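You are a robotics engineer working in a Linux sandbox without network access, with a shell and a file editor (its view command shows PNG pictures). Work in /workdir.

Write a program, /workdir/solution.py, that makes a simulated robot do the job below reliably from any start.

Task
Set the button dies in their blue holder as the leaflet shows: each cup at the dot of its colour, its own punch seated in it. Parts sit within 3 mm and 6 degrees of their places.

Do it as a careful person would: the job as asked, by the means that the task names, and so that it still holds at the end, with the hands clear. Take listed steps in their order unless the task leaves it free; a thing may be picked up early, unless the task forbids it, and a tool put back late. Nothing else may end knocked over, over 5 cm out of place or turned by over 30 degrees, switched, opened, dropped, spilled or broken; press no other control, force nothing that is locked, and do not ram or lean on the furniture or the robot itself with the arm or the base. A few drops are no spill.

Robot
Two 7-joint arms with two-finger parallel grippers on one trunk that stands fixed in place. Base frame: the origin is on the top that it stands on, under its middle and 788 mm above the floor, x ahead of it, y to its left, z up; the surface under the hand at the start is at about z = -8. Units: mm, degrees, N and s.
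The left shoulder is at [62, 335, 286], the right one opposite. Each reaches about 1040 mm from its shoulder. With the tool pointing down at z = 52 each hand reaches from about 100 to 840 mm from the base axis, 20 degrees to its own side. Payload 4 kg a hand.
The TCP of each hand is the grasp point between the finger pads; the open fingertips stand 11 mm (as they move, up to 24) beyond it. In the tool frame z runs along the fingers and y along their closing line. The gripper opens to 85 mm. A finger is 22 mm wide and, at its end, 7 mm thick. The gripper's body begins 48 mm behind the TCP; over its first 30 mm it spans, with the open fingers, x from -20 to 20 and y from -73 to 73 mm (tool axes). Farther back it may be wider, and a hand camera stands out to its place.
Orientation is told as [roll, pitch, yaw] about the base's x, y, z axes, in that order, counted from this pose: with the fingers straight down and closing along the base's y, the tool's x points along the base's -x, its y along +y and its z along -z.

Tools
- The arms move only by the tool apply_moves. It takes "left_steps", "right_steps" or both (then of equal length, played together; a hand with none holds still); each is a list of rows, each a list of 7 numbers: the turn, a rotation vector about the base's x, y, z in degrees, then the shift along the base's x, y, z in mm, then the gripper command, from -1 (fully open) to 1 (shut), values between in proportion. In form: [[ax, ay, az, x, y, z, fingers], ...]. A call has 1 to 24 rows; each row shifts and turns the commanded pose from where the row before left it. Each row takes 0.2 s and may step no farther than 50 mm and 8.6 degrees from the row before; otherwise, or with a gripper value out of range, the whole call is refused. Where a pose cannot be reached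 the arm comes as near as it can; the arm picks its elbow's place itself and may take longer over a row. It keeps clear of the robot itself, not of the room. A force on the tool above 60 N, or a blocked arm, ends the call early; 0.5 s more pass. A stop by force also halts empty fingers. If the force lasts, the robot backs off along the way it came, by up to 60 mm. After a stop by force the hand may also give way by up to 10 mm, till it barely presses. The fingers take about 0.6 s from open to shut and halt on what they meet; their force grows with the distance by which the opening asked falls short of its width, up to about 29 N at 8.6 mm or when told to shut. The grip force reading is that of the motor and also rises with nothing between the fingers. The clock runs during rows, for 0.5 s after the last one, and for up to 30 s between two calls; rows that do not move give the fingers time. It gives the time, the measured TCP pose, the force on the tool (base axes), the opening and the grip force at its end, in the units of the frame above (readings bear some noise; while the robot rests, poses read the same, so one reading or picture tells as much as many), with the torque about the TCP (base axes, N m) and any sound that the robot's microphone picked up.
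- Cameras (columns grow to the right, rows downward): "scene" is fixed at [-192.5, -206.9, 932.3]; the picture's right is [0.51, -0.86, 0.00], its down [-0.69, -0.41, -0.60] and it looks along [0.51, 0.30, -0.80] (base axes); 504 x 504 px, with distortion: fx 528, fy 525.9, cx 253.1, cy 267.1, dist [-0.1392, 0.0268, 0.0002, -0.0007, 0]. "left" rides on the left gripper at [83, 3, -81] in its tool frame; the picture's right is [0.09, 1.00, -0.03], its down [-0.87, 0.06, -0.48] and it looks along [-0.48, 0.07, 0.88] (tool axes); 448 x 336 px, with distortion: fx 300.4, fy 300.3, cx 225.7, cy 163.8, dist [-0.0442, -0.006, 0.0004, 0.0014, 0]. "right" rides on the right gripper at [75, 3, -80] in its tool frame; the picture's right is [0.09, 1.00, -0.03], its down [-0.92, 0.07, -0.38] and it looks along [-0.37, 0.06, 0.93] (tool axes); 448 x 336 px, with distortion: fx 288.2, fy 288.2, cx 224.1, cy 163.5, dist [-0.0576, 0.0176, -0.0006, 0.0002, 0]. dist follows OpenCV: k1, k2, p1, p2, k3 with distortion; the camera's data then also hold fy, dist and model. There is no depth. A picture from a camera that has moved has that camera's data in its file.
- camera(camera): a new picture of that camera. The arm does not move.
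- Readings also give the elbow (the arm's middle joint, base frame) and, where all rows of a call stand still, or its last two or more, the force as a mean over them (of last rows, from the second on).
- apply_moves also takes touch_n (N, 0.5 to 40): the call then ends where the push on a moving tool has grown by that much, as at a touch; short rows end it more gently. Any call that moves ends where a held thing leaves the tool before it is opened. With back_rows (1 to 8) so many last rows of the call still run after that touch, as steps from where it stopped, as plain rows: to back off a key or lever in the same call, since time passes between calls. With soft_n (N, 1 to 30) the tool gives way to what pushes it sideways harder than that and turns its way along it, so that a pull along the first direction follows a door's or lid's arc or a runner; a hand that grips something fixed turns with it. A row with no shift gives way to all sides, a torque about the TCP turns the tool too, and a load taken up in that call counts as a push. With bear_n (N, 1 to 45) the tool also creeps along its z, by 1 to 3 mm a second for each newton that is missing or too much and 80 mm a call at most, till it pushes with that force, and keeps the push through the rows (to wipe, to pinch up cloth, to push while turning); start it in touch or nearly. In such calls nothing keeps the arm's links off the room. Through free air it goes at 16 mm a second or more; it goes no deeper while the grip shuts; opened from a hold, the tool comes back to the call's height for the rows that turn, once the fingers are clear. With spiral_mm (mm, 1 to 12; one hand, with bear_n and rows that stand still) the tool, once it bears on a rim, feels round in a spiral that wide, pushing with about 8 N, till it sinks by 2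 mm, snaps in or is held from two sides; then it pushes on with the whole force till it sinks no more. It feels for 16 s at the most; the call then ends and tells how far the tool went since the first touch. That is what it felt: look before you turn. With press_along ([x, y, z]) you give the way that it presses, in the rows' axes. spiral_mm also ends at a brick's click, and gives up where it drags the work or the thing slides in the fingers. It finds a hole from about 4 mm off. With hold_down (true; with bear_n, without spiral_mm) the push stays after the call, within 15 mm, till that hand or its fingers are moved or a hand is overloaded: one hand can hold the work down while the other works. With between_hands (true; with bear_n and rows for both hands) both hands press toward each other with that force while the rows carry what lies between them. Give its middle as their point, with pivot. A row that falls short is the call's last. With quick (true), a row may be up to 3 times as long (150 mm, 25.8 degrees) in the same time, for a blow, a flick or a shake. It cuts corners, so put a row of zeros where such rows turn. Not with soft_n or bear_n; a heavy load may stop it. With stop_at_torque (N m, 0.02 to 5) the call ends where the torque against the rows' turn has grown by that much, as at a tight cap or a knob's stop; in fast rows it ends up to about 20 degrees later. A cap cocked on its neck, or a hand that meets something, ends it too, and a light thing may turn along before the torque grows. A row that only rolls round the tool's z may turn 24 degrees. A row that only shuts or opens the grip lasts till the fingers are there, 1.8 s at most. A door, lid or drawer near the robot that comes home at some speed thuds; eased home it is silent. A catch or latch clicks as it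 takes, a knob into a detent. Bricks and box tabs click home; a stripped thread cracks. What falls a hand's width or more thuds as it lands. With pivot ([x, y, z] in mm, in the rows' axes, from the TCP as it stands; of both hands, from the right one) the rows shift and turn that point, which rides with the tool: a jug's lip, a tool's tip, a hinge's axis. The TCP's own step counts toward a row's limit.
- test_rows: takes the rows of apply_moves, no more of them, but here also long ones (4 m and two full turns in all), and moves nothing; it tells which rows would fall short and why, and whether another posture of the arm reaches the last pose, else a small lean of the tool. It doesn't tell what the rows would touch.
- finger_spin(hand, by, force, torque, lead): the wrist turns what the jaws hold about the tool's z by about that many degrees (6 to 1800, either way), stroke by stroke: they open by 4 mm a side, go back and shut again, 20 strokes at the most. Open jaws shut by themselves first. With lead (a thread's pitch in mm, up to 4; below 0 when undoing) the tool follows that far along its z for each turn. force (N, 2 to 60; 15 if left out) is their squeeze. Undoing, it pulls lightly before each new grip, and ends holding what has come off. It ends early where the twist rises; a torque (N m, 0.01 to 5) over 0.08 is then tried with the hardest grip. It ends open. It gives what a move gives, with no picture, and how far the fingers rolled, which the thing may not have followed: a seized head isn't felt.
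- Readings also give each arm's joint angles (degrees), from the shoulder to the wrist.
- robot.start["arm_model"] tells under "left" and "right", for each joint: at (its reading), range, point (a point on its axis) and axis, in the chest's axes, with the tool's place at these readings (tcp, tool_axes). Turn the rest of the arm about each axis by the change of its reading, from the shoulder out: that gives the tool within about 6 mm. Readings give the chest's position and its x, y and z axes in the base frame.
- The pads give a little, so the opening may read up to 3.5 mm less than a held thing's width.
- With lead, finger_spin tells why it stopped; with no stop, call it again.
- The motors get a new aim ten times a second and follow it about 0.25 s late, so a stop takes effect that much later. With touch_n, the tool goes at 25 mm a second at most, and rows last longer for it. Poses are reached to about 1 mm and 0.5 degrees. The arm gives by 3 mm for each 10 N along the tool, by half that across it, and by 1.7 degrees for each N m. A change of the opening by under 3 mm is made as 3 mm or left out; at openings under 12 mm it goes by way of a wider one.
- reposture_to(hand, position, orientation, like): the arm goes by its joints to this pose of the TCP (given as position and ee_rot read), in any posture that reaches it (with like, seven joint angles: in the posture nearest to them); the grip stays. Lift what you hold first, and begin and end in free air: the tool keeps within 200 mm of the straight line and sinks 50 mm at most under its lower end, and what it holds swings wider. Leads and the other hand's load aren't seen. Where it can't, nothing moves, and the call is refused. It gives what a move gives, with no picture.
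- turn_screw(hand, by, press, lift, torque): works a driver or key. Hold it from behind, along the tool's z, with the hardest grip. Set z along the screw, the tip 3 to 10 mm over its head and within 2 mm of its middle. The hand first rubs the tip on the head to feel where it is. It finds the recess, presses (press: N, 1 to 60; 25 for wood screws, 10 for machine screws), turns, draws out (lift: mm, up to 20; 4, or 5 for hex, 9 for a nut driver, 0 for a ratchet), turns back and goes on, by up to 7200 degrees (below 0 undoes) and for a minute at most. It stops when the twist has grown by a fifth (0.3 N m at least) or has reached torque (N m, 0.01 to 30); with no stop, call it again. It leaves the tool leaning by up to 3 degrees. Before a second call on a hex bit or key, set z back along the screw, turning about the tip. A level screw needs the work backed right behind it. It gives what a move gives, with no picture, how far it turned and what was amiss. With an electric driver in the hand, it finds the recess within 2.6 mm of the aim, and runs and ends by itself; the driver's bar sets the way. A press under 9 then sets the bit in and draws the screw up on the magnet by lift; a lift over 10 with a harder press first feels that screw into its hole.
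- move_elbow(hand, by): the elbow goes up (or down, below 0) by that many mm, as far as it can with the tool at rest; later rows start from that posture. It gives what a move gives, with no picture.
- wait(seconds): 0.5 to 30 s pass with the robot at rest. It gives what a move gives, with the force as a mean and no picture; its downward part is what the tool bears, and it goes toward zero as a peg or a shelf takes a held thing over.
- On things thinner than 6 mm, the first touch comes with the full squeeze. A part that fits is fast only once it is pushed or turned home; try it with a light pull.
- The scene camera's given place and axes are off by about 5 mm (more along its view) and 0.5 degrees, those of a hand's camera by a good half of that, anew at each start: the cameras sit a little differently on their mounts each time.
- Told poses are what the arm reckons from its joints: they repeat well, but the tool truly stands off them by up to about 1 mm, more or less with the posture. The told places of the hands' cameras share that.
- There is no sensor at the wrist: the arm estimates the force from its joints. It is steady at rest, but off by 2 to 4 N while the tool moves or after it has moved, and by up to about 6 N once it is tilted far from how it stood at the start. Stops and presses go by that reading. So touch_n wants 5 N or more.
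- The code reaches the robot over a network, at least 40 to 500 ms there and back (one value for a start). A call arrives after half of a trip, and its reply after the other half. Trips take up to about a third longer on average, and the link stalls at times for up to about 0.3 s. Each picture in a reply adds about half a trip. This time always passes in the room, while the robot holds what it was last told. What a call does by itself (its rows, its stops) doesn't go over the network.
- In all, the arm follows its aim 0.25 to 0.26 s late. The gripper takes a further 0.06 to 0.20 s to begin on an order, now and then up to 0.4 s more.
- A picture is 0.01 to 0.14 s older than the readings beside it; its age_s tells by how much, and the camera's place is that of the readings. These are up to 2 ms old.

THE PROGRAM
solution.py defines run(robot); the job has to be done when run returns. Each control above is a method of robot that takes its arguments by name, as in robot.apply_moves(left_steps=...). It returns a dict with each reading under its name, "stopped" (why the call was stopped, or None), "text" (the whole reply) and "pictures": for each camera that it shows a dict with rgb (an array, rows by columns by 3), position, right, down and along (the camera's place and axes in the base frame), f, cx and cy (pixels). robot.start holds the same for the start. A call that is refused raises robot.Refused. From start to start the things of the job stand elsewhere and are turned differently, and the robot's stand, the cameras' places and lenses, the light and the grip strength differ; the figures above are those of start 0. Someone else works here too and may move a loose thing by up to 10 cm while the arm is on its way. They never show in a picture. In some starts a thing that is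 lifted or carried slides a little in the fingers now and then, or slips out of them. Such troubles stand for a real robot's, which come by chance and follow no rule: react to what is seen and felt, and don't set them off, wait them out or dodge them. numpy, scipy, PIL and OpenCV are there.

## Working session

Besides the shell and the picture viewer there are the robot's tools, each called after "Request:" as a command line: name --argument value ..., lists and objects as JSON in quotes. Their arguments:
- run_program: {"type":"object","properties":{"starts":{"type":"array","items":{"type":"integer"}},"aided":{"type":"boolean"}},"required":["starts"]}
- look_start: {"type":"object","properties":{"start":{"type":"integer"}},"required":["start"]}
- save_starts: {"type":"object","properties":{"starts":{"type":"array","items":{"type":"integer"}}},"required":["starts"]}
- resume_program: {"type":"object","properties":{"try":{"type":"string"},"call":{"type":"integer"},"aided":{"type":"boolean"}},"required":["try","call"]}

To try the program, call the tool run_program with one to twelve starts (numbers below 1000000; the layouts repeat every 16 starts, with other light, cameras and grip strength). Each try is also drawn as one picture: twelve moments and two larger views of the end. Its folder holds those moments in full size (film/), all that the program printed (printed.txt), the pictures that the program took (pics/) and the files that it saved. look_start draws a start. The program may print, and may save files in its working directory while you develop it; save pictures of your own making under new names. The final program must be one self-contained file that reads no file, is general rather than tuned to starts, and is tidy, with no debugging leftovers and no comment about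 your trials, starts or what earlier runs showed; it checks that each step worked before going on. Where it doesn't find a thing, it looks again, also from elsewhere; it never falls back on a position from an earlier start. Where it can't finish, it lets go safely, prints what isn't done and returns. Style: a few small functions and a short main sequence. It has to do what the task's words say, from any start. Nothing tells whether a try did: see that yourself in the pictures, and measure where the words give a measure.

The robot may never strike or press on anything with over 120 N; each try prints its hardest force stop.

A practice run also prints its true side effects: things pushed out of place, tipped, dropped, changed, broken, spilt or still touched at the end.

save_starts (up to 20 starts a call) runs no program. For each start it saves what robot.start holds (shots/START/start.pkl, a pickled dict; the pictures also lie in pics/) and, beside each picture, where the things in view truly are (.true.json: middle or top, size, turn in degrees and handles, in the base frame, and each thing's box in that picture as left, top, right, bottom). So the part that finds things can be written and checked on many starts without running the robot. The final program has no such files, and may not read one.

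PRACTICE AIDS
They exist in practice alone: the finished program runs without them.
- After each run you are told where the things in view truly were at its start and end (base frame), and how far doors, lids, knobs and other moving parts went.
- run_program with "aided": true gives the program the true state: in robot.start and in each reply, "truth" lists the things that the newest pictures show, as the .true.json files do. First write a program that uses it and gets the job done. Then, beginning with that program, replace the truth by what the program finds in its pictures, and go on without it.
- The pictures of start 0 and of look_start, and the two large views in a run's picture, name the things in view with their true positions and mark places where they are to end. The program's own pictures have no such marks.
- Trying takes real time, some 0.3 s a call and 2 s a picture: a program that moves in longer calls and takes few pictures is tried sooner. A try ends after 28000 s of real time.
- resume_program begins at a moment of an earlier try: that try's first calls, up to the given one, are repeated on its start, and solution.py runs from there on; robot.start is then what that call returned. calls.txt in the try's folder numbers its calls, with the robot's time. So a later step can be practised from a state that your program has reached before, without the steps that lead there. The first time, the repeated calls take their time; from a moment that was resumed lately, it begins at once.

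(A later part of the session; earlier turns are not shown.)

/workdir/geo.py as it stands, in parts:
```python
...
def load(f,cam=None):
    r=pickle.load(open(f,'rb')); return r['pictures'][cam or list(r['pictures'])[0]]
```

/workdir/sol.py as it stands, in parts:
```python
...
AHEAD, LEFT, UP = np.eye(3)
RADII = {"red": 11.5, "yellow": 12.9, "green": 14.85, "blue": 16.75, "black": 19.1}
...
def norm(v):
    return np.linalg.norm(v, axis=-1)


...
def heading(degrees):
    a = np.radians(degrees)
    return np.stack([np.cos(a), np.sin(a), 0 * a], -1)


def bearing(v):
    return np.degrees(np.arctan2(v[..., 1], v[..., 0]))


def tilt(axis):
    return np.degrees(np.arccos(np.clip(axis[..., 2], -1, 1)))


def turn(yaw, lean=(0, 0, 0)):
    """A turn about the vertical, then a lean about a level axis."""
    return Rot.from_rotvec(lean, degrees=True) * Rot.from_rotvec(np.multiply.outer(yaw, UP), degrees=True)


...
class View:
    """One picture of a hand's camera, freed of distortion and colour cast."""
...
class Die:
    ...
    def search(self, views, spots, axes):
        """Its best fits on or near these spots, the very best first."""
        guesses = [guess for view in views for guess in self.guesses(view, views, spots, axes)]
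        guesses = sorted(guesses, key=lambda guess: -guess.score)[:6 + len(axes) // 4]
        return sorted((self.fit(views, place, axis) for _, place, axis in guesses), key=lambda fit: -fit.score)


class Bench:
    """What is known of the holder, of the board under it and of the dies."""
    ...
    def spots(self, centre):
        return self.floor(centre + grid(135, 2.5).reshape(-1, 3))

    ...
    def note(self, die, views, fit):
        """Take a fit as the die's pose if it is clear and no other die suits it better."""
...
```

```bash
            raise Trouble("it slipped out of the fingers")
        return not self.reply["stopped"]

    def go(self, *stops, step=45, **options):
        """Move through the stops; False if the hand did not get to the last one."""
        rows = self.rows(self.trace(stops, step))
        played = all(self.play(rows[i:i + 24], **options) for i in range(0, len(rows), 24))
        now, goal = self.pose(), Pose(*stops[-1])
        there = played and norm(now.position - goal.position) < 3 and (now.rot * goal.rot.inv()).magnitude() < 0.04
        self.aim = goal if there else now
        return there

    def shift(self, by, **options):
        return self.go((self.aim.position + by, self.aim.rot), **options)

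    def jaws(self, opening):
        self.asked = opening
        self.play([[0] * 6 + [1 - opening / 42.5]])

    def gaps(self, bench, poses, opening, but=None):
        """For each thing in the way and each of the poses, the room that the hand leaves."""
        fingers = finger_balls(np.broadcast_to(opening, len(poses.position)))
        balls = np.concatenate([fingers, np.broadcast_to(self.body, (len(fingers), *self.body.shape))], 1)
        points = poses.position[:, None] + balls[..., :3] @ poses.rot.inv().as_matrix()
        return (bench.gaps(points, but) - balls[..., 3]).min(2)

    def strain(self, bench, poses, opening, but=None):
        """How awkward each of the poses is: infinite where it is out of reach or the hand has no room."""
        back = poses.rot.apply(UP)
        stretch = norm(poses.position + WRIST * back + 40 * UP - self.shoulder)
        able = (abs(stretch - 485) < 220) & (abs(self.twist(*poses)) < 150) & (tilt(back) < 62)
        strain = np.where(able, abs((yaw_of(poses.rot) - bench.yaw - 90 * self.own_side + 180) % 360 - 180) / 30, np.inf)
        if able.any():
            gaps = self.gaps(bench, Pose(poses.position[able], poses.rot[able]), opening[able], but)
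            strain[able] += np.where(gaps.min(0) > 2, (8 - gaps).clip(0).sum(0), np.inf)
        return strain + tilt(back) / 5

    def travel(self, bench, *stops, step=45):
        """Rise just high enough, and pass through or over the stops."""
        path = self.trace(stops, 8)
        for height in np.arange(30, 300, 5) + bench.origin[2]:
            raised = Pose(path.position.clip([-np.inf, -np.inf, height]), path.rot)
            room = self.gaps(bench, raised, max(self.asked, self.read("opening")), self.load).min()
            if self.load:
                load = raised.position[:, None] + self.hull @ path.rot.inv().as_matrix()
                room = min(room, bench.gaps(load, self.load).min())
            if room > 14:
                break
        stops = [Pose(position.clip([-np.inf, -np.inf, height]), rot) for position, rot in [self.aim, *stops]]
        risen = stops[0].position[2] < self.aim.position[2] + 1 or self.go(stops[0], step=step)
        if not (risen and self.go(*stops[1:], step=step)) and self.reply["stopped"]:
            raise Trouble("the arm was stopped on its way")

    def look(self, bench, target, yaw, distance, lean=(0, 0, 0)):
        """A view of the target from about this yaw, distance and lean of the hand, as far as reach and room allow."""
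        changes = np.array(list(product((0, -20, 20, -45, 45), (0, 25, 60), *[range(-30, 31, 6)] * 2, [0])))
        rots = turn(yaw + changes[:, 0], lean + changes[:, 2:])
        poses = Pose(target - rots.apply(self.eye + (distance + changes[:, 1:2]) * self.gaze), rots)
        stretch = norm(poses.position + WRIST * rots.apply(UP) - self.shoulder)
        costs = norm(changes * [0.7, 0.3, 1, 1, 0]) + (abs(stretch - 485) - 205).clip(0)
        costs += 3 * (abs(self.twist(*poses)) - 160).clip(0)
        if bench:
            costs += 5 * (25 - self.gaps(bench, poses, 85).min(0)).clip(0)
        pose = Pose(poses.position[costs.argmin()], rots[int(costs.argmin())])
        if bench:
            self.travel(bench, pose)
        else:
            self.go(pose)
        return self.view()

    def look_around(self, bench, target, distance):
        """Views of the target from three sides."""
        self.asked, yaw = 85, bench.yaw + 90 * self.own_side
        return [self.look(bench, target, yaw, distance, 42 * heading(yaw + 90)),
                self.look(bench, target, yaw, distance),
                self.look(bench, target, bench.yaw, distance, -8 * heading(bench.yaw + 90))]

    def park(self):
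        """Go up and out to its own side."""
        self.shift(max(0, 300 - self.aim.position[2]) * UP)
        stops = [Pose(np.array([330, y * self.own_side, z]), turn(yaw * self.own_side))
                 for y, z, yaw in ((150, 330, 120), (550, 420, 180))]
        self.go(*stops[int(self.aim.position[1] * self.own_side > 150):])


# Finding

def find_holder(arm, bench=None):
    """The holder's dots and their colours, looked for from several places."""
    height = bench.origin[2] if bench else BOARD_SIZE[2] + HOLDER_SIZE[2] - 8
    for x, y in ((270, 40), (330, 40), (210, 40), (270, 170), (270, -100)):
        centre = np.array([x, y, height])
        view = arm.look(bench, centre, 0, 330)
        dots = find_dots(view, centre)
        if dots is not None:
            return view, dots
    raise Trouble("the holder is not to be seen")


def measure_holder(arm):
    """Measure the holder's dots from several sides, and the arm's camera by them."""
    for last in (False, False, True):
        view, dots = find_holder(arm)
        rough = Bench(dots, dot_colours(view, dots))
        yaw, across, lean = rough.yaw, rough.yaw + 90 * arm.own_side, 15 * heading(rough.yaw)
        views = [view] + [arm.look(rough, rough.spot(*spot), *how) for spot, *how in (
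            ((0, 40), yaw, 230, -lean), ((0, -40), yaw, 230, lean),
            ((70, 0), across, 230), ((-70, 0), across, 230), ((0, 0), across, 170))]
        try:
            arm.mount_error, dots = calibrate(views, dots)
        except Trouble:
            if last:
                raise
        else:
            arm.white = arm.white * label_white(views, dots)
            return dots, rough.colours


def survey(arm, bench, kind):
    """Find the loose dies of one kind where they stand beside the holder."""
    field = bench.spot(0, FIELD[kind])
    views = arm.look_around(bench, field, 270)
    for die in bench.dies:
        if die.kind == kind:
            any(bench.note(die, views, fit) for fit in die.search(views, bench.spots(field), UP[None]))


def find_die(arm, bench, die):
    """Find a die, standing or fallen: where it was last, else all over the bench. Close views have to confirm it."""
    fallen = np.array([turn(0, lean * heading(way)).apply(UP) for lean, step in ((30, 40), (58, 20), (90, 18), (127, 24), (180, 360))
                       for way in range(0, 360, step)])
    elsewhere = [bench.spot(ahead, left) for ahead, left in product((0, -130), (-220, 0, 220))]
    for centre in [np.r_[die.place[:2], bench.origin[2]], *sorted(elsewhere, key=lambda spot: norm(spot - die.place))]:
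        views = arm.look_around(bench, centre, 240)
        bench.follow_holder(views, centre)
        for axes in (UP[None], fallen):
            fit = next((fit for fit in die.search(views, bench.spots(centre), axes) if bench.note(die, views, fit)), None)
            if fit:
                close = arm.look_around(bench, fit.place, 170)
                if bench.note(die, close, die.fit(close, fit.place, fit.axis)):
                    return
    raise Trouble("it is not to be seen")


# Handling

def holds(die):
    """The ways in which the fingers can hold a die by one of its cylinders without meeting the others."""
    found = []
    pitches = [sign * pitch for pitch in (*range(5, 60, 5), *range(60, 181, 15)) for sign in (-1, 1)]
    for i, (radius, bottom, top) in enumerate(die.solids):
        for pitch, aside in product([0] + pitches, (0, -5, 5)):
            rot = turn(0, pitch * LEFT)
            for station in np.arange(bottom + 0.7, top + 4, 2):
                tcp = station * UP + aside * AHEAD + PAD * rot.apply(UP)
                line = rot.inv().apply(np.arange(bottom, top, 0.5)[:, None] * UP - tcp)
                contact = 0.5 * ((abs(line[:, 0]) < 9.5) & (line[:, 2] > -23)).sum()
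                balls = finger_balls(2 * radius)
                room = (solid_distance(tcp + rot.apply(balls[:, :3]), np.delete(die.solids, i, 0)) - balls[:, 3]).min()
                if contact > 6 and room > 2 and (aside == 0 or abs(pitch) > 25):
                    cost = 8 * (i > 0) + abs(aside) - 1.5 * min(contact, 15)
                    found += [Hold(cost + extra, pitch, tcp, 2 * radius, 2 * radius + play) for play, extra in ((18, 0), (8, 8))]
    return Hold(*map(np.array, zip(*found)))


class Options:
    """The hand's poses for every hold on a die at one place, at every spin about its axis, and their strains."""

    def __init__(self, arm, bench, die, ways, place, axis):
        self.spins = 24
        frames = turn(bearing(axis) + bench.yaw * (axis[2] == 1) + np.tile(np.arange(0, 360, 15), len(ways.cost)), lean_to(axis))
        ways = Hold(*[np.repeat(column, self.spins, 0) for column in ways])
        self.poses = Pose(place + frames.apply(ways.tcp), frames * turn(0, ways.pitch[:, None] * LEFT))
        self.strains = arm.strain(bench, self.poses, ways.opening, die).reshape(-1, self.spins)
        self.arm, self.place, self.axis = arm, place, axis

    def best(self, hold):
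        """The easiest pose for a hold if the arm reaches it. If not, it and its like are struck off."""
        i = int(hold * self.spins + self.strains[hold].argmin())
        pose = Pose(self.poses.position[i], self.poses.rot[i])
        if self.arm.reaches([(pose.position + 55 * UP, pose.rot), pose]):
            return pose
        self.strains[((self.poses.rot * pose.rot.inv()).magnitude() < 0.15).reshape(self.strains.shape)] = np.inf
        return None


def goals(arm, bench, die, ways):
    """Where to take a die, best first: to its seat, upright onto the board, or to lie so that it can be righted."""
    yield bench.seat(die), UP
    spots = bench.free_spots(die)
    for spot in spots[:3]:
        yield die.resting(spot, UP), UP
    righting = Hold(*[column[abs(ways.pitch) <= 40] for column in ways])
    for spot, way in product(spots, (70, 100, 45)):
        axis = heading(bench.yaw + way * arm.own_side)
        if Options(arm, bench, die, righting, die.resting(spot, axis), axis).strains.min() < np.inf:
            yield die.resting(spot, axis), axis


def plan(arm, bench, die):
    """A hold, the hand's poses for taking the die and for putting it down, and the die's place and axis then."""
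    ways = holds(die)
    start = Options(arm, bench, die, ways, die.place, die.axis)
    for goal in goals(arm, bench, die, ways):
        end = Options(arm, bench, die, ways, *goal)
        while (costs := ways.cost + start.strains.min(1) + end.strains.min(1)).min() < np.inf:
            take = start.best(costs.argmin())
            put = take and end.best(costs.argmin())
            if put:
                return Hold(*[column[costs.argmin()] for column in ways]), take, put, goal
        if start.strains.min() == np.inf:
            break
    raise Trouble("the fingers cannot get at it")


def pick(arm, bench, die, hold, pose):
    """See that the die is still there, and grip it."""
    offset = pose.position - die.place
    arm.asked = hold.opening
    arm.travel(bench, (pose.position + 60 * pose.rot.apply(UP), pose.rot))
    views = [arm.view()]
    if not bench.note(die, views, die.shift_fit(views, die.place, die.axis)):
        raise Trouble("it is not where it was")
    arm.go((die.place + offset + 30 * UP, pose.rot))
    if not arm.go((die.place + offset, pose.rot), step=5, touch_n=8) and norm(arm.aim.position - die.place - offset) > 3:
        raise Trouble("the fingers met something")
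    arm.jaws(0)
    if abs(arm.read("opening") - hold.width) > 3.5:
        raise Trouble("the fingers did not get it")
    now = arm.pose()
    arm.load, arm.held = die, now.rot.inv().apply(die.place - now.position) * [1, 0, 1]
    arm.hull = arm.held + (now.rot.inv() * turn(0, lean_to(die.axis))).apply(die.outline)


def carry(arm, bench, pose):
    """Take the held die to over the pose, along the front of the holder rather than over the seated dies."""
    way = heading(bench.yaw + 90)
    first, last = [(stop.position - bench.origin) @ way / bench.scale for stop in (arm.aim, pose)]
    lane = [bench.spot(-62, left) for left in (np.clip(first, -150, 150), last)] if abs(first - last) > 30 else []
    arm.travel(bench, *[(spot - pose.rot.apply(arm.held), pose.rot) for spot in lane], pose, step=20)


def lower(arm, place):
    """Lower the held die onto a place until it touches; how far above the place it stopped."""
    goal = place - arm.aim.rot.apply(arm.held)
    arm.shift((goal - arm.aim.position) * [1, 1, 0], step=20)
    arm.go((goal - 5 * UP, arm.aim.rot), step=2.5, touch_n=6)
    return arm.read("position")[2] - goal[2]


def insert(arm, bench, die):
    """Put the held die into its seat; False if it will not go in."""
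    for spiral in (3, 5):
        hover = arm.aim
        view = arm.view()
        if not bench.follow_holder([view], bench.seat(die)):
            bench.move_holder(find_holder(arm, bench)[1])
            arm.travel(bench, (bench.seat(die) - hover.rot.apply(arm.held), hover.rot), step=20)
            continue
        slides = np.arange(-2, 14, 0.5)
        now = arm.pose()
        slid = slides[die.match([view], now.position + now.rot.apply(arm.held) - slides[:, None] * UP, UP).argmax()]
        high = lower(arm, bench.seat(die))
        if high - slid > 4:
            before = arm.read("position")[2]
            arm.play([[0] * 6 + [1]] * 2, bear_n=8, spiral_mm=spiral, press_along=[0, 0, -1])
            arm.aim = arm.pose()
            high -= before - arm.read("position")[2]
        print('INSERT', die.name, 'slid', slid, 'high %.1f' % high)
        if high - slid <= 4:
            return True
        arm.go(hover, step=10)
    return False


def release(arm, opening):
    """Open the fingers and lift them clear."""
    arm.load = None
    arm.jaws(opening)
    arm.shift(55 * UP, step=15)


def move(arm, bench, die):
    """Take a die to its seat, or a step nearer to it, and see whether it is there."""
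    hold, take, put, (place, axis) = plan(arm, bench, die)
    to_seat = norm(place - bench.seat(die)) < 1
    pick(arm, bench, die, hold, take)
    carry(arm, bench, put)
    if to_seat and insert(arm, bench, die):
        place = bench.seat(die)
    elif to_seat:
        raise Trouble("it will not go in")
    else:
        lower(arm, place)
    die.place, die.axis = place, axis
    release(arm, hold.opening)
    views = [arm.view()]
    if to_seat and bench.follow_holder(views, place):
        bench.note(die, views, die.shift_fit(views, bench.seat(die), UP))


def let_go(arm, bench):
    """After a trouble: put down what is still held, and lift the hand clear."""
    if arm.load:
        die = arm.load
        try:
            for spot in bench.free_spots(die)[:1]:
                arm.travel(bench, (spot - arm.aim.rot.apply(arm.held), arm.aim.rot), step=20)
            die.place = bench.floor(arm.aim.position + arm.aim.rot.apply(arm.held))
            die.place = die.place + lower(arm, die.place) * UP
        except Trouble as trouble:
            print(f"{die.name}: {trouble}")
    release(arm, max(arm.asked, min(85, float(arm.read("opening")) + 12 * (arm.asked == 0))))


def set_die(arm, bench, die):
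    for attempt in range(6):
        try:
            if attempt or not die.seen:
                find_die(arm, bench, die)
            if not die.seated:
                move(arm, bench, die)
        except Trouble as trouble:
            print(f"{die.name}: {trouble}")
            let_go(arm, bench)
        if die.seated:
            return


def check_holder(arm, bench, dies):
    """Look at the holder from three sides and see which of the dies are truly seated."""
    views = arm.look_around(bench, bench.holder().position + 30 * UP, 270)
    if not bench.follow_holder(views, bench.holder().position):
        bench.move_holder(find_holder(arm, bench)[1])
    for die in dies:
        bench.note(die, views, die.fit(views, die.place, die.axis))


def set_dies(arm, bench, dies):
    """Seat the dies, those nearest to the front of the holder first, so that none is carried over another."""
    for _ in range(3):
        for die in sorted(dies, key=lambda die: norm(die.place - bench.spot(-62, 0.6 * FIELD[die.kind]))):
            if not die.seated:
                set_die(arm, bench, die)
        check_holder(arm, bench, dies)
        if all(die.seated for die in dies):
            break
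    arm.park()


def run(robot):
    left, right = Arm(robot, "left"), Arm(robot, "right")
    left.park()
    bench = Bench(*measure_holder(right))
    cups, punches = bench.dies[:5], bench.dies[5:]
    survey(right, bench, "punch")
    survey(right, bench, "cup")
    bench.collars = [bench.floor(cup.place) for cup in cups if cup.seen]
    set_dies(right, bench, cups)
    left.go((np.array([320, 150, 330]), turn(60)))
    bench.move_holder(measure_holder(left)[0])
    survey(left, bench, "punch")
    set_dies(left, bench, [punch for cup, punch in zip(cups, punches) if cup.seated])
    missing = [die.name for die in bench.dies if not die.seated]
    print("Not seated: " + ", ".join(missing) if missing else "All cups and punches are seated.")
E
cat > dev.py <<'E'


# ---- development harness ----
import sys, pickle, time, traceback
np.set_printoptions(suppress=True, precision=1, linewidth=200)
LOG = []; T = {}; NOW = ['']
def _truth(r):
    t = r.get('truth')
    if t: T.update({k['name']: k for k in (t['things'] if isinstance(t, dict) else t)})
def _wrap(owner, name, after=None, before=None):
    f = getattr(owner, name) if owner else globals()[name]
    def g(*a, **k):
        if before: before(*a, **k)
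        r = f(*a, **k)
        if after: after(r, *a, **k)
        return r
    if owner: setattr(owner, name, g)
    else: globals()[name] = g
def _view(s):
    r = s.robot.camera(camera=s.side); _truth(r)
    name = '/'.join(f.name for f in traceback.extract_stack()[-4:-1] if f.name not in ('g', 'look', 'look_around', 'move')) + ' ' + NOW[0]
    LOG.append(dict(name=name, side=s.side, pic=r['pictures'][s.side], truth=dict(T), fix=s.mount_error, white=s.white, pos=s.pose().position, rot=s.pose().rot.as_matrix(), held=getattr(s, 'held', None), dots=B[0].dots if B else None, calls=N[0]))
    print('  pic', len(LOG) - 1, name); N[0] += 1
    return View(r['pictures'][s.side], s.mount_error, s.white)
Arm.view = _view; B = []; N = [0]
def _played(ok, s, rows, **k):
    r = s.reply; N[0] += 1
    print('    ', s.side[0], 't', r['clock'], len(rows), k or '', s.read('position'), s.read('ee_rot'), 'F', s.read('force'), 'o', s.read('opening'), 'J', s.read('joint angles').astype(int), (r['stopped'] or '')[:110], [l[:120] for l in r['text'].split('\n') if 'sound' in l or 'reach' in l or 'heard' in l] or '')
_wrap(Arm, 'play', _played)
_wrap(Arm, 'go', lambda ok, s, *st, **k: ok or 'touch_n' in k or print('  SHORT', st[-1][0], s.read('position')))
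_wrap(Arm, 'reaches', lambda ok, s, st: ok or print('  unreachable', st[-1][0], st[-1][1].as_euler('xyz', degrees=True)))
def _noted(ok, b, die, views, fit):
    t = T.get(die.name + ' die'); c = fit.place - fit.axis * b.scale * (17 if die.kind == 'cup' else 3.3)
    refit = Die.fit if len(views) > 1 else Die.shift_fit
    r = max((refit(o, views, fit.place, fit.axis).score, o.name) for o in b.dies if o is not die) if fit.score > .18 else (0, '')
    if ok or fit.score > .18 or len(views) == 1: print('  NOTE', die.name, len(views), 'ok' if ok else 'NO', 'seated' if die.seated else '', '%.2f rival %.2f %s' % (fit.score, *r), fit.place, 'tilt %.0f az %.0f' % (tilt(fit.axis), bearing(fit.axis)), 'offseat', fit.place - b.seat(die), t and ('err', c - t['centre'], 'truetilt', t['tilt']))
_wrap(Bench, 'note', _noted)
_wrap(Bench, '__init__', lambda r, s, *a: B.insert(0, s))
_wrap(Bench, 'move_holder', None, lambda s, d: print('  holder', (d - s.dots)[[0, 4]].ravel()))
_wrap(Bench, 'follow_holder', lambda ok, *a: ok or print('  HOLDER NOT FOLLOWED'))
_wrap(None, 'calibrate', lambda r, *a: print('CAL', r[0], r[1][[0, 4]].ravel()))
_wrap(None, 'set_die', None, lambda a, b, d: (NOW.__setitem__(0, d.name), print('==', d.name, 'cpu %.0f' % time.process_time())))
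_wrap(None, 'plan', lambda r, a, b, d: print('  PLAN', d.name, 'pitch', r[0].pitch, r[0].tcp, 'w %.1f %.1f' % r[0][3:], 'take', r[1].rot.as_euler('xyz', degrees=True), 'put', r[2].rot.as_euler('xyz', degrees=True), 'goal', r[3][0], r[3][1], 'SEAT' if norm(r[3][0] - b.seat(d)) < 1 else 'SPOT'))
_wrap(None, 'lower', lambda r, *a: print('  TOUCH %.1f' % r))
_run = run
def run(robot):
    out = sys.stdout; sys.stdout = open('out.txt', 'w', 1); _truth(robot.start)
    try: _run(robot)
    except BaseException: print(traceback.format_exc())
    finally:
        pickle.dump(LOG, open('log.pkl', 'wb')); sys.stdout = out
        print(''.join(l[:100] for l in open('out.txt') if not l.startswith((' ', '==', 'CAL', 'INSERT')))[-600:], 'cpu %.0f' % time.process_time())
E
cat sol.py dev.py > solution.py; python3 - <<'E'
import sys;sys.path.insert(0,'/workdir')
from sol import *
import pickle,time
np.set_printoptions(suppress=True,precision=2,linewidth=170)
CAL=pickle.load(open('/workdir/cal.pkl','rb'))
f='runs/007_start19/log.pkl';L=pickle.load(open('/workdir/'+f,'rb'))
class R:
    start=pickle.load(open('/workdir/shots/19/start.pkl','rb'))
    def test_rows(s,**k): return {'text':'ok'}
arms={k:Arm(R(),k) for k in('left','right')}
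V=[View(e['pic'],np.zeros(6),1) for e in L[:6]];d=find_dots(V[0],np.array([270,40,40.]));print(dot_colours(V[0],d));fix,d=calibrate(V,d);print(fix,label_white(V,d))
t=time.time();b=Bench(d,dot_colours(V[0],d));print(time.time()-t)
for side,kind in(('right','cup'),('left','punch')):
    V=[View(e['pic'],CAL[f,side][0],1) for e in L if e['side']==side and e['name']=='survey']
    for die in b.dies:
        if die.kind==kind:
            t=time.time();F=die.search(V,b.spots(b.spot(0,FIELD[kind])),UP[None]);print(die.name,b.note(die,V,F[0]),F[0],time.time()-t)
b.collars=[b.floor(c.place) for c in b.dies[:5]]
for die in b.dies:
    t=time.time();h,a,p,g=plan(arms['right' if die.kind=='cup' else 'left'],b,die);print(die.name,h.pitch,h.tcp,h.width.round(),h.opening.round(),a.rot.as_euler('xyz',degrees=True),p.rot.as_euler('xyz',degrees=True),time.time()-t)
E
```

```text
['black', 'blue', 'green', 'yellow', 'red']
[ 0.28  2.85 -1.01 -0.32  0.18  0.06] [1.04 0.98 0.98]
0.6682960987091064
black cup True Sighting(score=np.float64(0.385299573350792), place=array([320.74, 277.41,  52.38]), axis=array([0., 0., 1.])) 1.484900712966919
blue cup True Sighting(score=np.float64(0.32762915614291016), place=array([258.55, 311.5 ,  53.14]), axis=array([0., 0., 1.])) 1.5622718334197998
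green cup True Sighting(score=np.float64(0.3120198859983189), place=array([194.73, 341.6 ,  53.21]), axis=array([0., 0., 1.])) 1.5218465328216553
yellow cup True Sighting(score=np.float64(0.3419632140395912), place=array([200.84, 271.02,  53.34]), axis=array([0., 0., 1.])) 1.5773839950561523
red cup True Sighting(score=np.float64(0.39067304930693125), place=array([314.16, 351.94,  52.51]), axis=array([0., 0., 1.])) 1.4170746803283691
black punch True Sighting(score=np.float64(0.3958245606523046), place=array([ 229.51, -183.58,   36.59]), axis=array([0., 0., 1.])) 1.6098301410675049
blue punch True Sighting(score=np.float64(0.4350024440611721), place=array([ 356.03, -184.29,   36.46]), axis=array([0., 0., 1.])) 1.6177725791931152
green punch True Sighting(score=np.float64(0.4581276312133202), place=array([ 307.84, -147.31,   36.43]), axis=array([0., 0., 1.])) 1.471987247467041
yellow punch True Sighting(score=np.float64(0.5044426661351197), place=array([ 213.31, -109.27,   37.14]), axis=array([0., 0., 1.])) 1.52854585647583
red punch True Sighting(score=np.float64(0.381096803886448), place=array([366.35, -94.78,  36.72]), axis=array([0., 0., 1.])) 1.439288854598999
black cup 0 [0.   0.   8.75] 40.0 58.0 [  0.     0.   -85.09] [  0.     0.   -85.09] 2.406674385070801
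blue cup 0 [0.   0.   8.75] 35.0 53.0 [  0.     0.   -85.09] [  0.     0.   -85.09] 2.5182785987854004
green cup 0 [0.   0.   8.75] 31.0 49.0 [   0.      0.   -115.09] [  0.     0.   -85.09] 2.7372400760650635
yellow cup 0 [0.   0.   8.75] 27.0 45.0 [  0.     0.   -85.09] [  0.     0.   -85.09] 2.8734922409057617
red cup 10 [2.74 0.   8.51] 24.0 42.0 [  0.    10.   -85.09] [  0.    10.   -85.09] 1.954545021057129
black punch 0 [ 0.   0.  26.5] 12.0 30.0 [ 0.    0.   94.91] [ 0.    0.   94.91] 2.5099856853485107
blue punch 0 [ 0.   0.  26.5] 12.0 30.0 [ 0.    0.   94.91] [ 0.    0.   94.91] 2.1146743297576904
green punch 0 [ 0.   0.  26.5] 12.0 30.0 [ 0.    0.   94.91] [ 0.    0.   94.91] 2.3228979110717773
yellow punch 0 [ 0.   0.  26.5] 12.0 30.0 [ 0.    0.   94.91] [ 0.    0.   94.91] 2.354505777359009
red punch 0 [ 0.   0.  26.5] 12.0 30.0 [ 0.    0.   94.91] [ 0.    0.   94.91] 2.1623733043670654
```

```bash
cd /workdir && cat > t9.py <<'E'
from sol import *
import pickle,time
np.set_printoptions(suppress=True,precision=2,linewidth=170)
CAL=pickle.load(open('/workdir/cal.pkl','rb'))
fallen = np.array([turn(0, lean * heading(way)).apply(UP) for lean, step in ((30, 40), (58, 20), (90, 18), (127, 24), (180, 360)) for way in range(0, 360, step)])
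for f,side,name in (('runs/007_start18/log.pkl','left','red punch'),('runs/006_start2/log.pkl','right','black cup')):
    L=pickle.load(open(f,'rb'));fix,d=CAL[f,side];b=Bench(d,list(RADII)[::-1]);die=[k for k in b.dies if k.name==name][0]
    E=[(i,e) for i,e in enumerate(L) if e['side']==side and e['truth'].get(name+' die',{'tilt':0})['tilt']>20 and name+' die' in e.get('seen',[name+' die'])]
    print([(i,e['name'],e['truth'][name+' die']['centre']) for i,e in E])
    idx=[35,36,38] if side=='left' else [i for i,e in E if e['name'].startswith(('done','end'))][-3:]
    V=[View(L[i]['pic'],fix,1) for i in idx];t=L[idx[0]]['truth'][name+' die'];print(t['centre'],t['tilt'])
    for axes in (UP[None],fallen):
        t0=time.time();F=die.search(V,b.spots(np.array(t['centre'])+[20,20,0.]),axes);print(time.time()-t0)
        for k in F[:3]+[k for k in F[3:] if norm(k.place-F[0].place)>4][:4]: print('  %.2f'%k.score,k.place-k.axis*(17 if die.kind=='cup' else 3.3),tilt(k.axis).round(),bearing(k.axis).round(),b.note(die,V,k))
E
python3 t9.py
```

```text
[(35, 'lost red punch', [215.0, -51.0, 51.0]), (36, 'lost red punch', [215.0, -51.0, 51.0]), (37, 'pre red punch', [215.0, -51.0, 51.0]), (38, 'lying red punch', [215.0, -51.0, 51.0]), (39, 'pre yellow punch', [215.0, -51.0, 51.0]), (40, 'hover yellow punch', [215.0, -51.0, 51.0]), (41, 'done yellow punch', [215.0, -51.0, 51.0]), (42, 'pre green punch', [215.0, -51.0, 51.0]), (43, 'hover green punch', [215.0, -51.0, 51.0]), (44, 'done green punch', [215.0, -51.0, 51.0]), (45, 'pre blue punch', [215.0, -51.0, 51.0]), (46, 'hover blue punch', [215.0, -51.0, 51.0]), (47, 'done blue punch', [214.0, -51.0, 51.0]), (48, 'pre black punch', [214.0, -51.0, 51.0]), (49, 'hover black punch', [214.0, -51.0, 51.0]), (50, 'done black punch',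 [214.0, -51.0, 51.0]), (51, 'end', [214.0, -51.0, 51.0])]
[215.0, -51.0, 51.0] 90
0.8136255741119385
  0.12 [226.59 -27.46  47.35] 15.0 -146.0 False
  0.12 [228.66 -26.93  44.09] 19.0 -147.0 False
  0.12 [197.52 -51.35  42.52] 0.0 0.0 False
  0.11 [199.64 -51.83  38.44] 0.0 0.0 False
  0.11 [207.69 -51.85  49.1 ] 0.0 0.0 False
  0.10 [232.74  23.    53.47] 0.0 0.0 False
24.350469827651978
  0.22 [214.87 -51.46  50.4 ] 91.0 6.0 True
  0.22 [214.82 -51.42  50.48] 91.0 6.0 True
  0.22 [214.76 -51.52  50.54] 91.0 6.0 True
  0.18 [240.38  31.96  47.68] 135.0 41.0 False
  0.18 [241.08  33.07  46.36] 132.0 47.0 False
  0.18 [243.25  75.08  57.19] 135.0 38.0 False
  0.17 [238.12  27.86  54.23] 129.0 30.0 False
[(15, 'lost black cup', [249.0, 69.0, 55.0]), (16, 'lost black cup', [249.0, 69.0, 55.0]), (17, 'pre blue cup', [249.0, 69.0, 55.0]), (18, 'grip blue cup', [249.0, 69.0, 55.0]), (19, 'hover blue cup', [317.0, 57.0, 34.0]), (20, 'done blue cup', [317.0, 57.0, 34.0]), (21, 'pre green cup', [317.0, 57.0, 34.0]), (22, 'grip green cup', [317.0, 57.0, 34.0]), (23, 'hover green cup', [317.0, 57.0, 34.0]), (24, 'done green cup', [317.0, 57.0, 34.0]), (25, 'pre yellow cup', [317.0, 57.0, 34.0]), (26, 'grip yellow cup', [317.0, 57.0, 34.0]), (27, 'hover yellow cup', [317.0, 57.0, 34.0]), (28, 'done yellow cup', [317.0, 57.0, 34.0]), (29, 'pre red cup', [317.0, 57.0, 34.0]), (30, 'grip red cup', [317.0, 57.0, 34.0]), (31, 'hover red cup', [317.0, 57.0, 34.0]), (32, 'done red cup', [317.0, 57.0, 34.0]), (33, 'end', [317.0, 57.0, 34.0])]
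[317.0, 57.0, 34.0] 180
0.8190767765045166
  0.29 [316.47  56.81  18.07] 0.0 0.0 False
  0.29 [316.67  56.66  17.84] 0.0 0.0 False
  0.18 [223.24 -29.59  41.25] 14.0 52.0 False
  0.16 [228.18 -28.57  34.64] 0.0 0.0 False
  0.11 [236.98  16.17  34.46] 0.0 0.0 False
  0.11 [231.79  26.56  39.34] 0.0 0.0 False
18.342907667160034
  0.32 [316.47  56.74  32.14] 176.0 18.0 True
  0.32 [316.47  56.74  32.14] 176.0 18.0 True
  0.32 [316.47  56.74  32.14] 176.0 18.0 True
  0.25 [320.98  51.29  20.55] 39.0 128.0 True
  0.25 [321.6   51.32  19.38] 37.0 131.0 True
  0.24 [325.63  56.49  19.18] 42.0 175.0 True
  0.24 [324.71  58.76  19.35] 40.0 -169.0 True
```

Request:
run_program --starts '[18,2]' --aided true

```text
start 18: the program ran to its end; ended at 857 s after 357 calls; force stops 0; side effects: none; picture: runs/008_start18/film.png
truly, at the start (base frame, mm): red cup die middle [324.0, 276.0, 36.0], turned -99.0 degrees; red punch die middle [154.0, -171.0, 35.0], turned 19.0 degrees; yellow cup die middle [193.0, 224.0, 36.0], turned 135.0 degrees; yellow punch die middle [231.0, -190.0, 35.0], turned 117.0 degrees; green cup die middle [204.0, 294.0, 36.0], turned -122.0 degrees; green punch die middle [183.0, -214.0, 35.0], turned 5.0 degrees; blue cup die middle [259.0, 250.0, 36.0], turned -26.0 degrees; blue punch die middle [248.0, -264.0, 35.0], turned -157.0 degrees; black cup die middle [312.0, 201.0, 36.0], turned -99.0 degrees; black punch die middle [105.0, -232.0, 35.0], turned -89.0 degrees; die set leaflet middle [463.0, 97.0, 124.0], turned -99.0 degrees; iron heat dial middle [440.0, 404.0, 70.0], turned to 0.0 degrees (shut 0.0, open 270.0); starch bottle trigger middle [507.0, -187.0, 171.0], turned to -0.0 degrees (shut 0.0, open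 20.0); iron middle [425.0, 406.0, 67.0], turned -9.0 degrees; die holder middle [230.0, 21.0, 28.0], turned -99.0 degrees; sewing box right lid middle [599.0, 688.0, 95.0], turned to -0.0 degrees (shut 0.0, open 115.0)
truly, at the end (base frame, mm): red cup die middle [250.0, 127.0, 41.0], turned -97.0 degrees; red punch die middle [250.0, 127.0, 70.0], turned 23.0 degrees; yellow cup die middle [243.0, 78.0, 41.0], turned 135.0 degrees; yellow punch die middle [243.0, 78.0, 70.0], turned 118.0 degrees; green cup die middle [235.0, 26.0, 41.0], turned -121.0 degrees; green punch die middle [236.0, 27.0, 70.0], turned 5.0 degrees; blue cup die middle [227.0, -26.0, 41.0], turned -25.0 degrees; blue punch die middle [227.0, -26.0, 70.0], turned 110.0 degrees; black cup die middle [219.0, -82.0, 41.0], turned -99.0 degrees; black punch die middle [219.0, -82.0, 70.0], turned 136.0 degrees; presser foot lever middle [257.0, -593.0, 177.0], turned to 48.0 degrees (shut 0.0, open 50.0); sewing machine needle bar middle [238.0, -641.0, 151.0], slid to 0.0 (shut 0.0, open 24.0); iron heat dial middle [440.0, 404.0, 70.0], turned to 0.0 degrees (shut 0.0, open 270.0); sewing machine middle [247.0, -760.0, 151.0], turned -99.0 degrees; bobbin winder spindle middle [404.0, -476.0, 35.0], turned to -0.0 degrees (shut 0.0, open 360.0); bobbin winder start key middle [369.0, -440.0, 33.0], slid to -0.0 (shut 0.0, open 2.0)
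truly, parts that move: iron heat dial turns from 0 (shut) to 270 (open) degrees: 0 at the start, 0 to 0 on the way, 0 at the end; starch bottle trigger turns from 0 (shut) to 20 (open) degrees: -0 at the start, -0 to -0 on the way, -0 at the end; sewing box right lid turns from 0 (shut) to 115 (open) degrees: -0 at the start, -0 to -0 on the way, -0 at the end; bobbin winder start key slides from 0 (shut) to 2 (open) mm: -0 at the start, -0 to -0 on the way, -0 at the end; sewing machine needle bar slides from 0 (shut) to 24 (open) mm: 0 at the start, 0 to 0 on the way, 0 at the end; sewing machine presser bar slides from 0 (shut) to 12 (open) mm: 12 at the start, 12 to 12 on the way, 12 at the end; sewing machine presser foot slides from 0 (shut) to 5 (open) mm: -0 at the start, -0 to -0 on the way, -0 at the end; bobbin winder spindle turns from 0 (shut) to 360 (open) degrees: -0 at the start, -0 to -0 on the way, -0 at the end
blue punch: it slipped out of the fingers
blue punch: it is not where it was
blue punch: it is not where it was
All cups and punches are seated.
 cpu 282

start 2: the program ran to its end; ended at 700 s after 317 calls; force stops 0; side effects: none; picture: runs/008_start2/film.png
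truly, at the start (base frame, mm): red cup die middle [324.0, 276.0, 36.0], turned -99.0 degrees; red punch die middle [154.0, -171.0, 35.0], turned 19.0 degrees; yellow cup die middle [193.0, 224.0, 36.0], turned 135.0 degrees; yellow punch die middle [231.0, -190.0, 35.0], turned 117.0 degrees; green cup die middle [204.0, 294.0, 36.0], turned -122.0 degrees; green punch die middle [183.0, -214.0, 35.0], turned 5.0 degrees; blue cup die middle [259.0, 250.0, 36.0], turned -26.0 degrees; blue punch die middle [248.0, -264.0, 35.0], turned -157.0 degrees; black cup die middle [312.0, 201.0, 36.0], turned -99.0 degrees; black punch die middle [105.0, -232.0, 35.0], turned -89.0 degrees; die set leaflet middle [463.0, 97.0, 124.0], turned -99.0 degrees; starch bottle trigger middle [507.0, -187.0, 171.0], turned to -0.0 degrees (shut 0.0, open 20.0); iron heat dial middle [440.0, 404.0, 70.0], turned to 0.0 degrees (shut 0.0, open 270.0); die holder middle [230.0, 21.0, 28.0], turned -99.0 degrees; green work board middle [225.0, 22.0, 12.0], turned -99.0 degrees; iron middle [425.0, 406.0, 67.0], turned -9.0 degrees
truly, at the end (base frame, mm): red cup die middle [251.0, 126.0, 41.0], turned -98.0 degrees; red punch die middle [251.0, 126.0, 70.0], turned 21.0 degrees; yellow cup die middle [243.0, 77.0, 41.0], turned 135.0 degrees; yellow punch die middle [243.0, 77.0, 70.0], turned 117.0 degrees; green cup die middle [235.0, 26.0, 41.0], turned -122.0 degrees; green punch die middle [235.0, 26.0, 70.0], turned 5.0 degrees; blue cup die middle [227.0, -27.0, 41.0], turned -26.0 degrees; blue punch die middle [227.0, -27.0, 70.0], turned -157.0 degrees; black cup die middle [219.0, -82.0, 41.0], turned -104.0 degrees; black punch die middle [219.0, -79.0, 73.0],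 turned 137.0 degrees; presser foot lever middle [257.0, -593.0, 177.0], turned to 48.0 degrees (shut 0.0, open 50.0); sewing machine needle bar middle [238.0, -641.0, 151.0], slid to 0.0 (shut 0.0, open 24.0); iron heat dial middle [440.0, 404.0, 70.0], turned to 0.0 degrees (shut 0.0, open 270.0); sewing machine middle [247.0, -760.0, 151.0], turned -99.0 degrees; bobbin winder spindle middle [404.0, -476.0, 35.0], turned to -0.0 degrees (shut 0.0, open 360.0); bobbin winder start key middle [369.0, -440.0, 33.0], slid to -0.0 (shut 0.0, open 2.0)
truly, parts that move: starch bottle trigger turns from 0 (shut) to 20 (open) degrees: -0 at the start, -0 to -0 on the way, -0 at the end; iron heat dial turns from 0 (shut) to 270 (open) degrees: 0 at the start, 0 to 0 on the way, 0 at the end; bobbin winder start key slides from 0 (shut) to 2 (open) mm: -0 at the start, -0 to -0 on the way, -0 at the end; sewing machine presser foot slides from 0 (shut) to 5 (open) mm: -0 at the start, -0 to -0 on the way, -0 at the end; bobbin winder spindle turns from 0 (shut) to 360 (open) degrees: -0 at the start, -0 to -0 on the way, -0 at the end; presser foot lever turns from 0 (shut) to 50 (open) degrees: 48 at the start, 48 to 48 on the way, 48 at the end; sewing machine start key slides from 0 (shut) to 2 (open) mm: -0 at the start, -0 to -0 on the way, -0 at the end; sewing machine needle bar slides from 0 (shut) to 24 (open) mm: 0 at the start, 0 to 0 on the way, 0 at the end
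black punch: it slipped out of the fingers
black punch: it slipped out of the fingers
Not seated: black punch
 cpu 138
```

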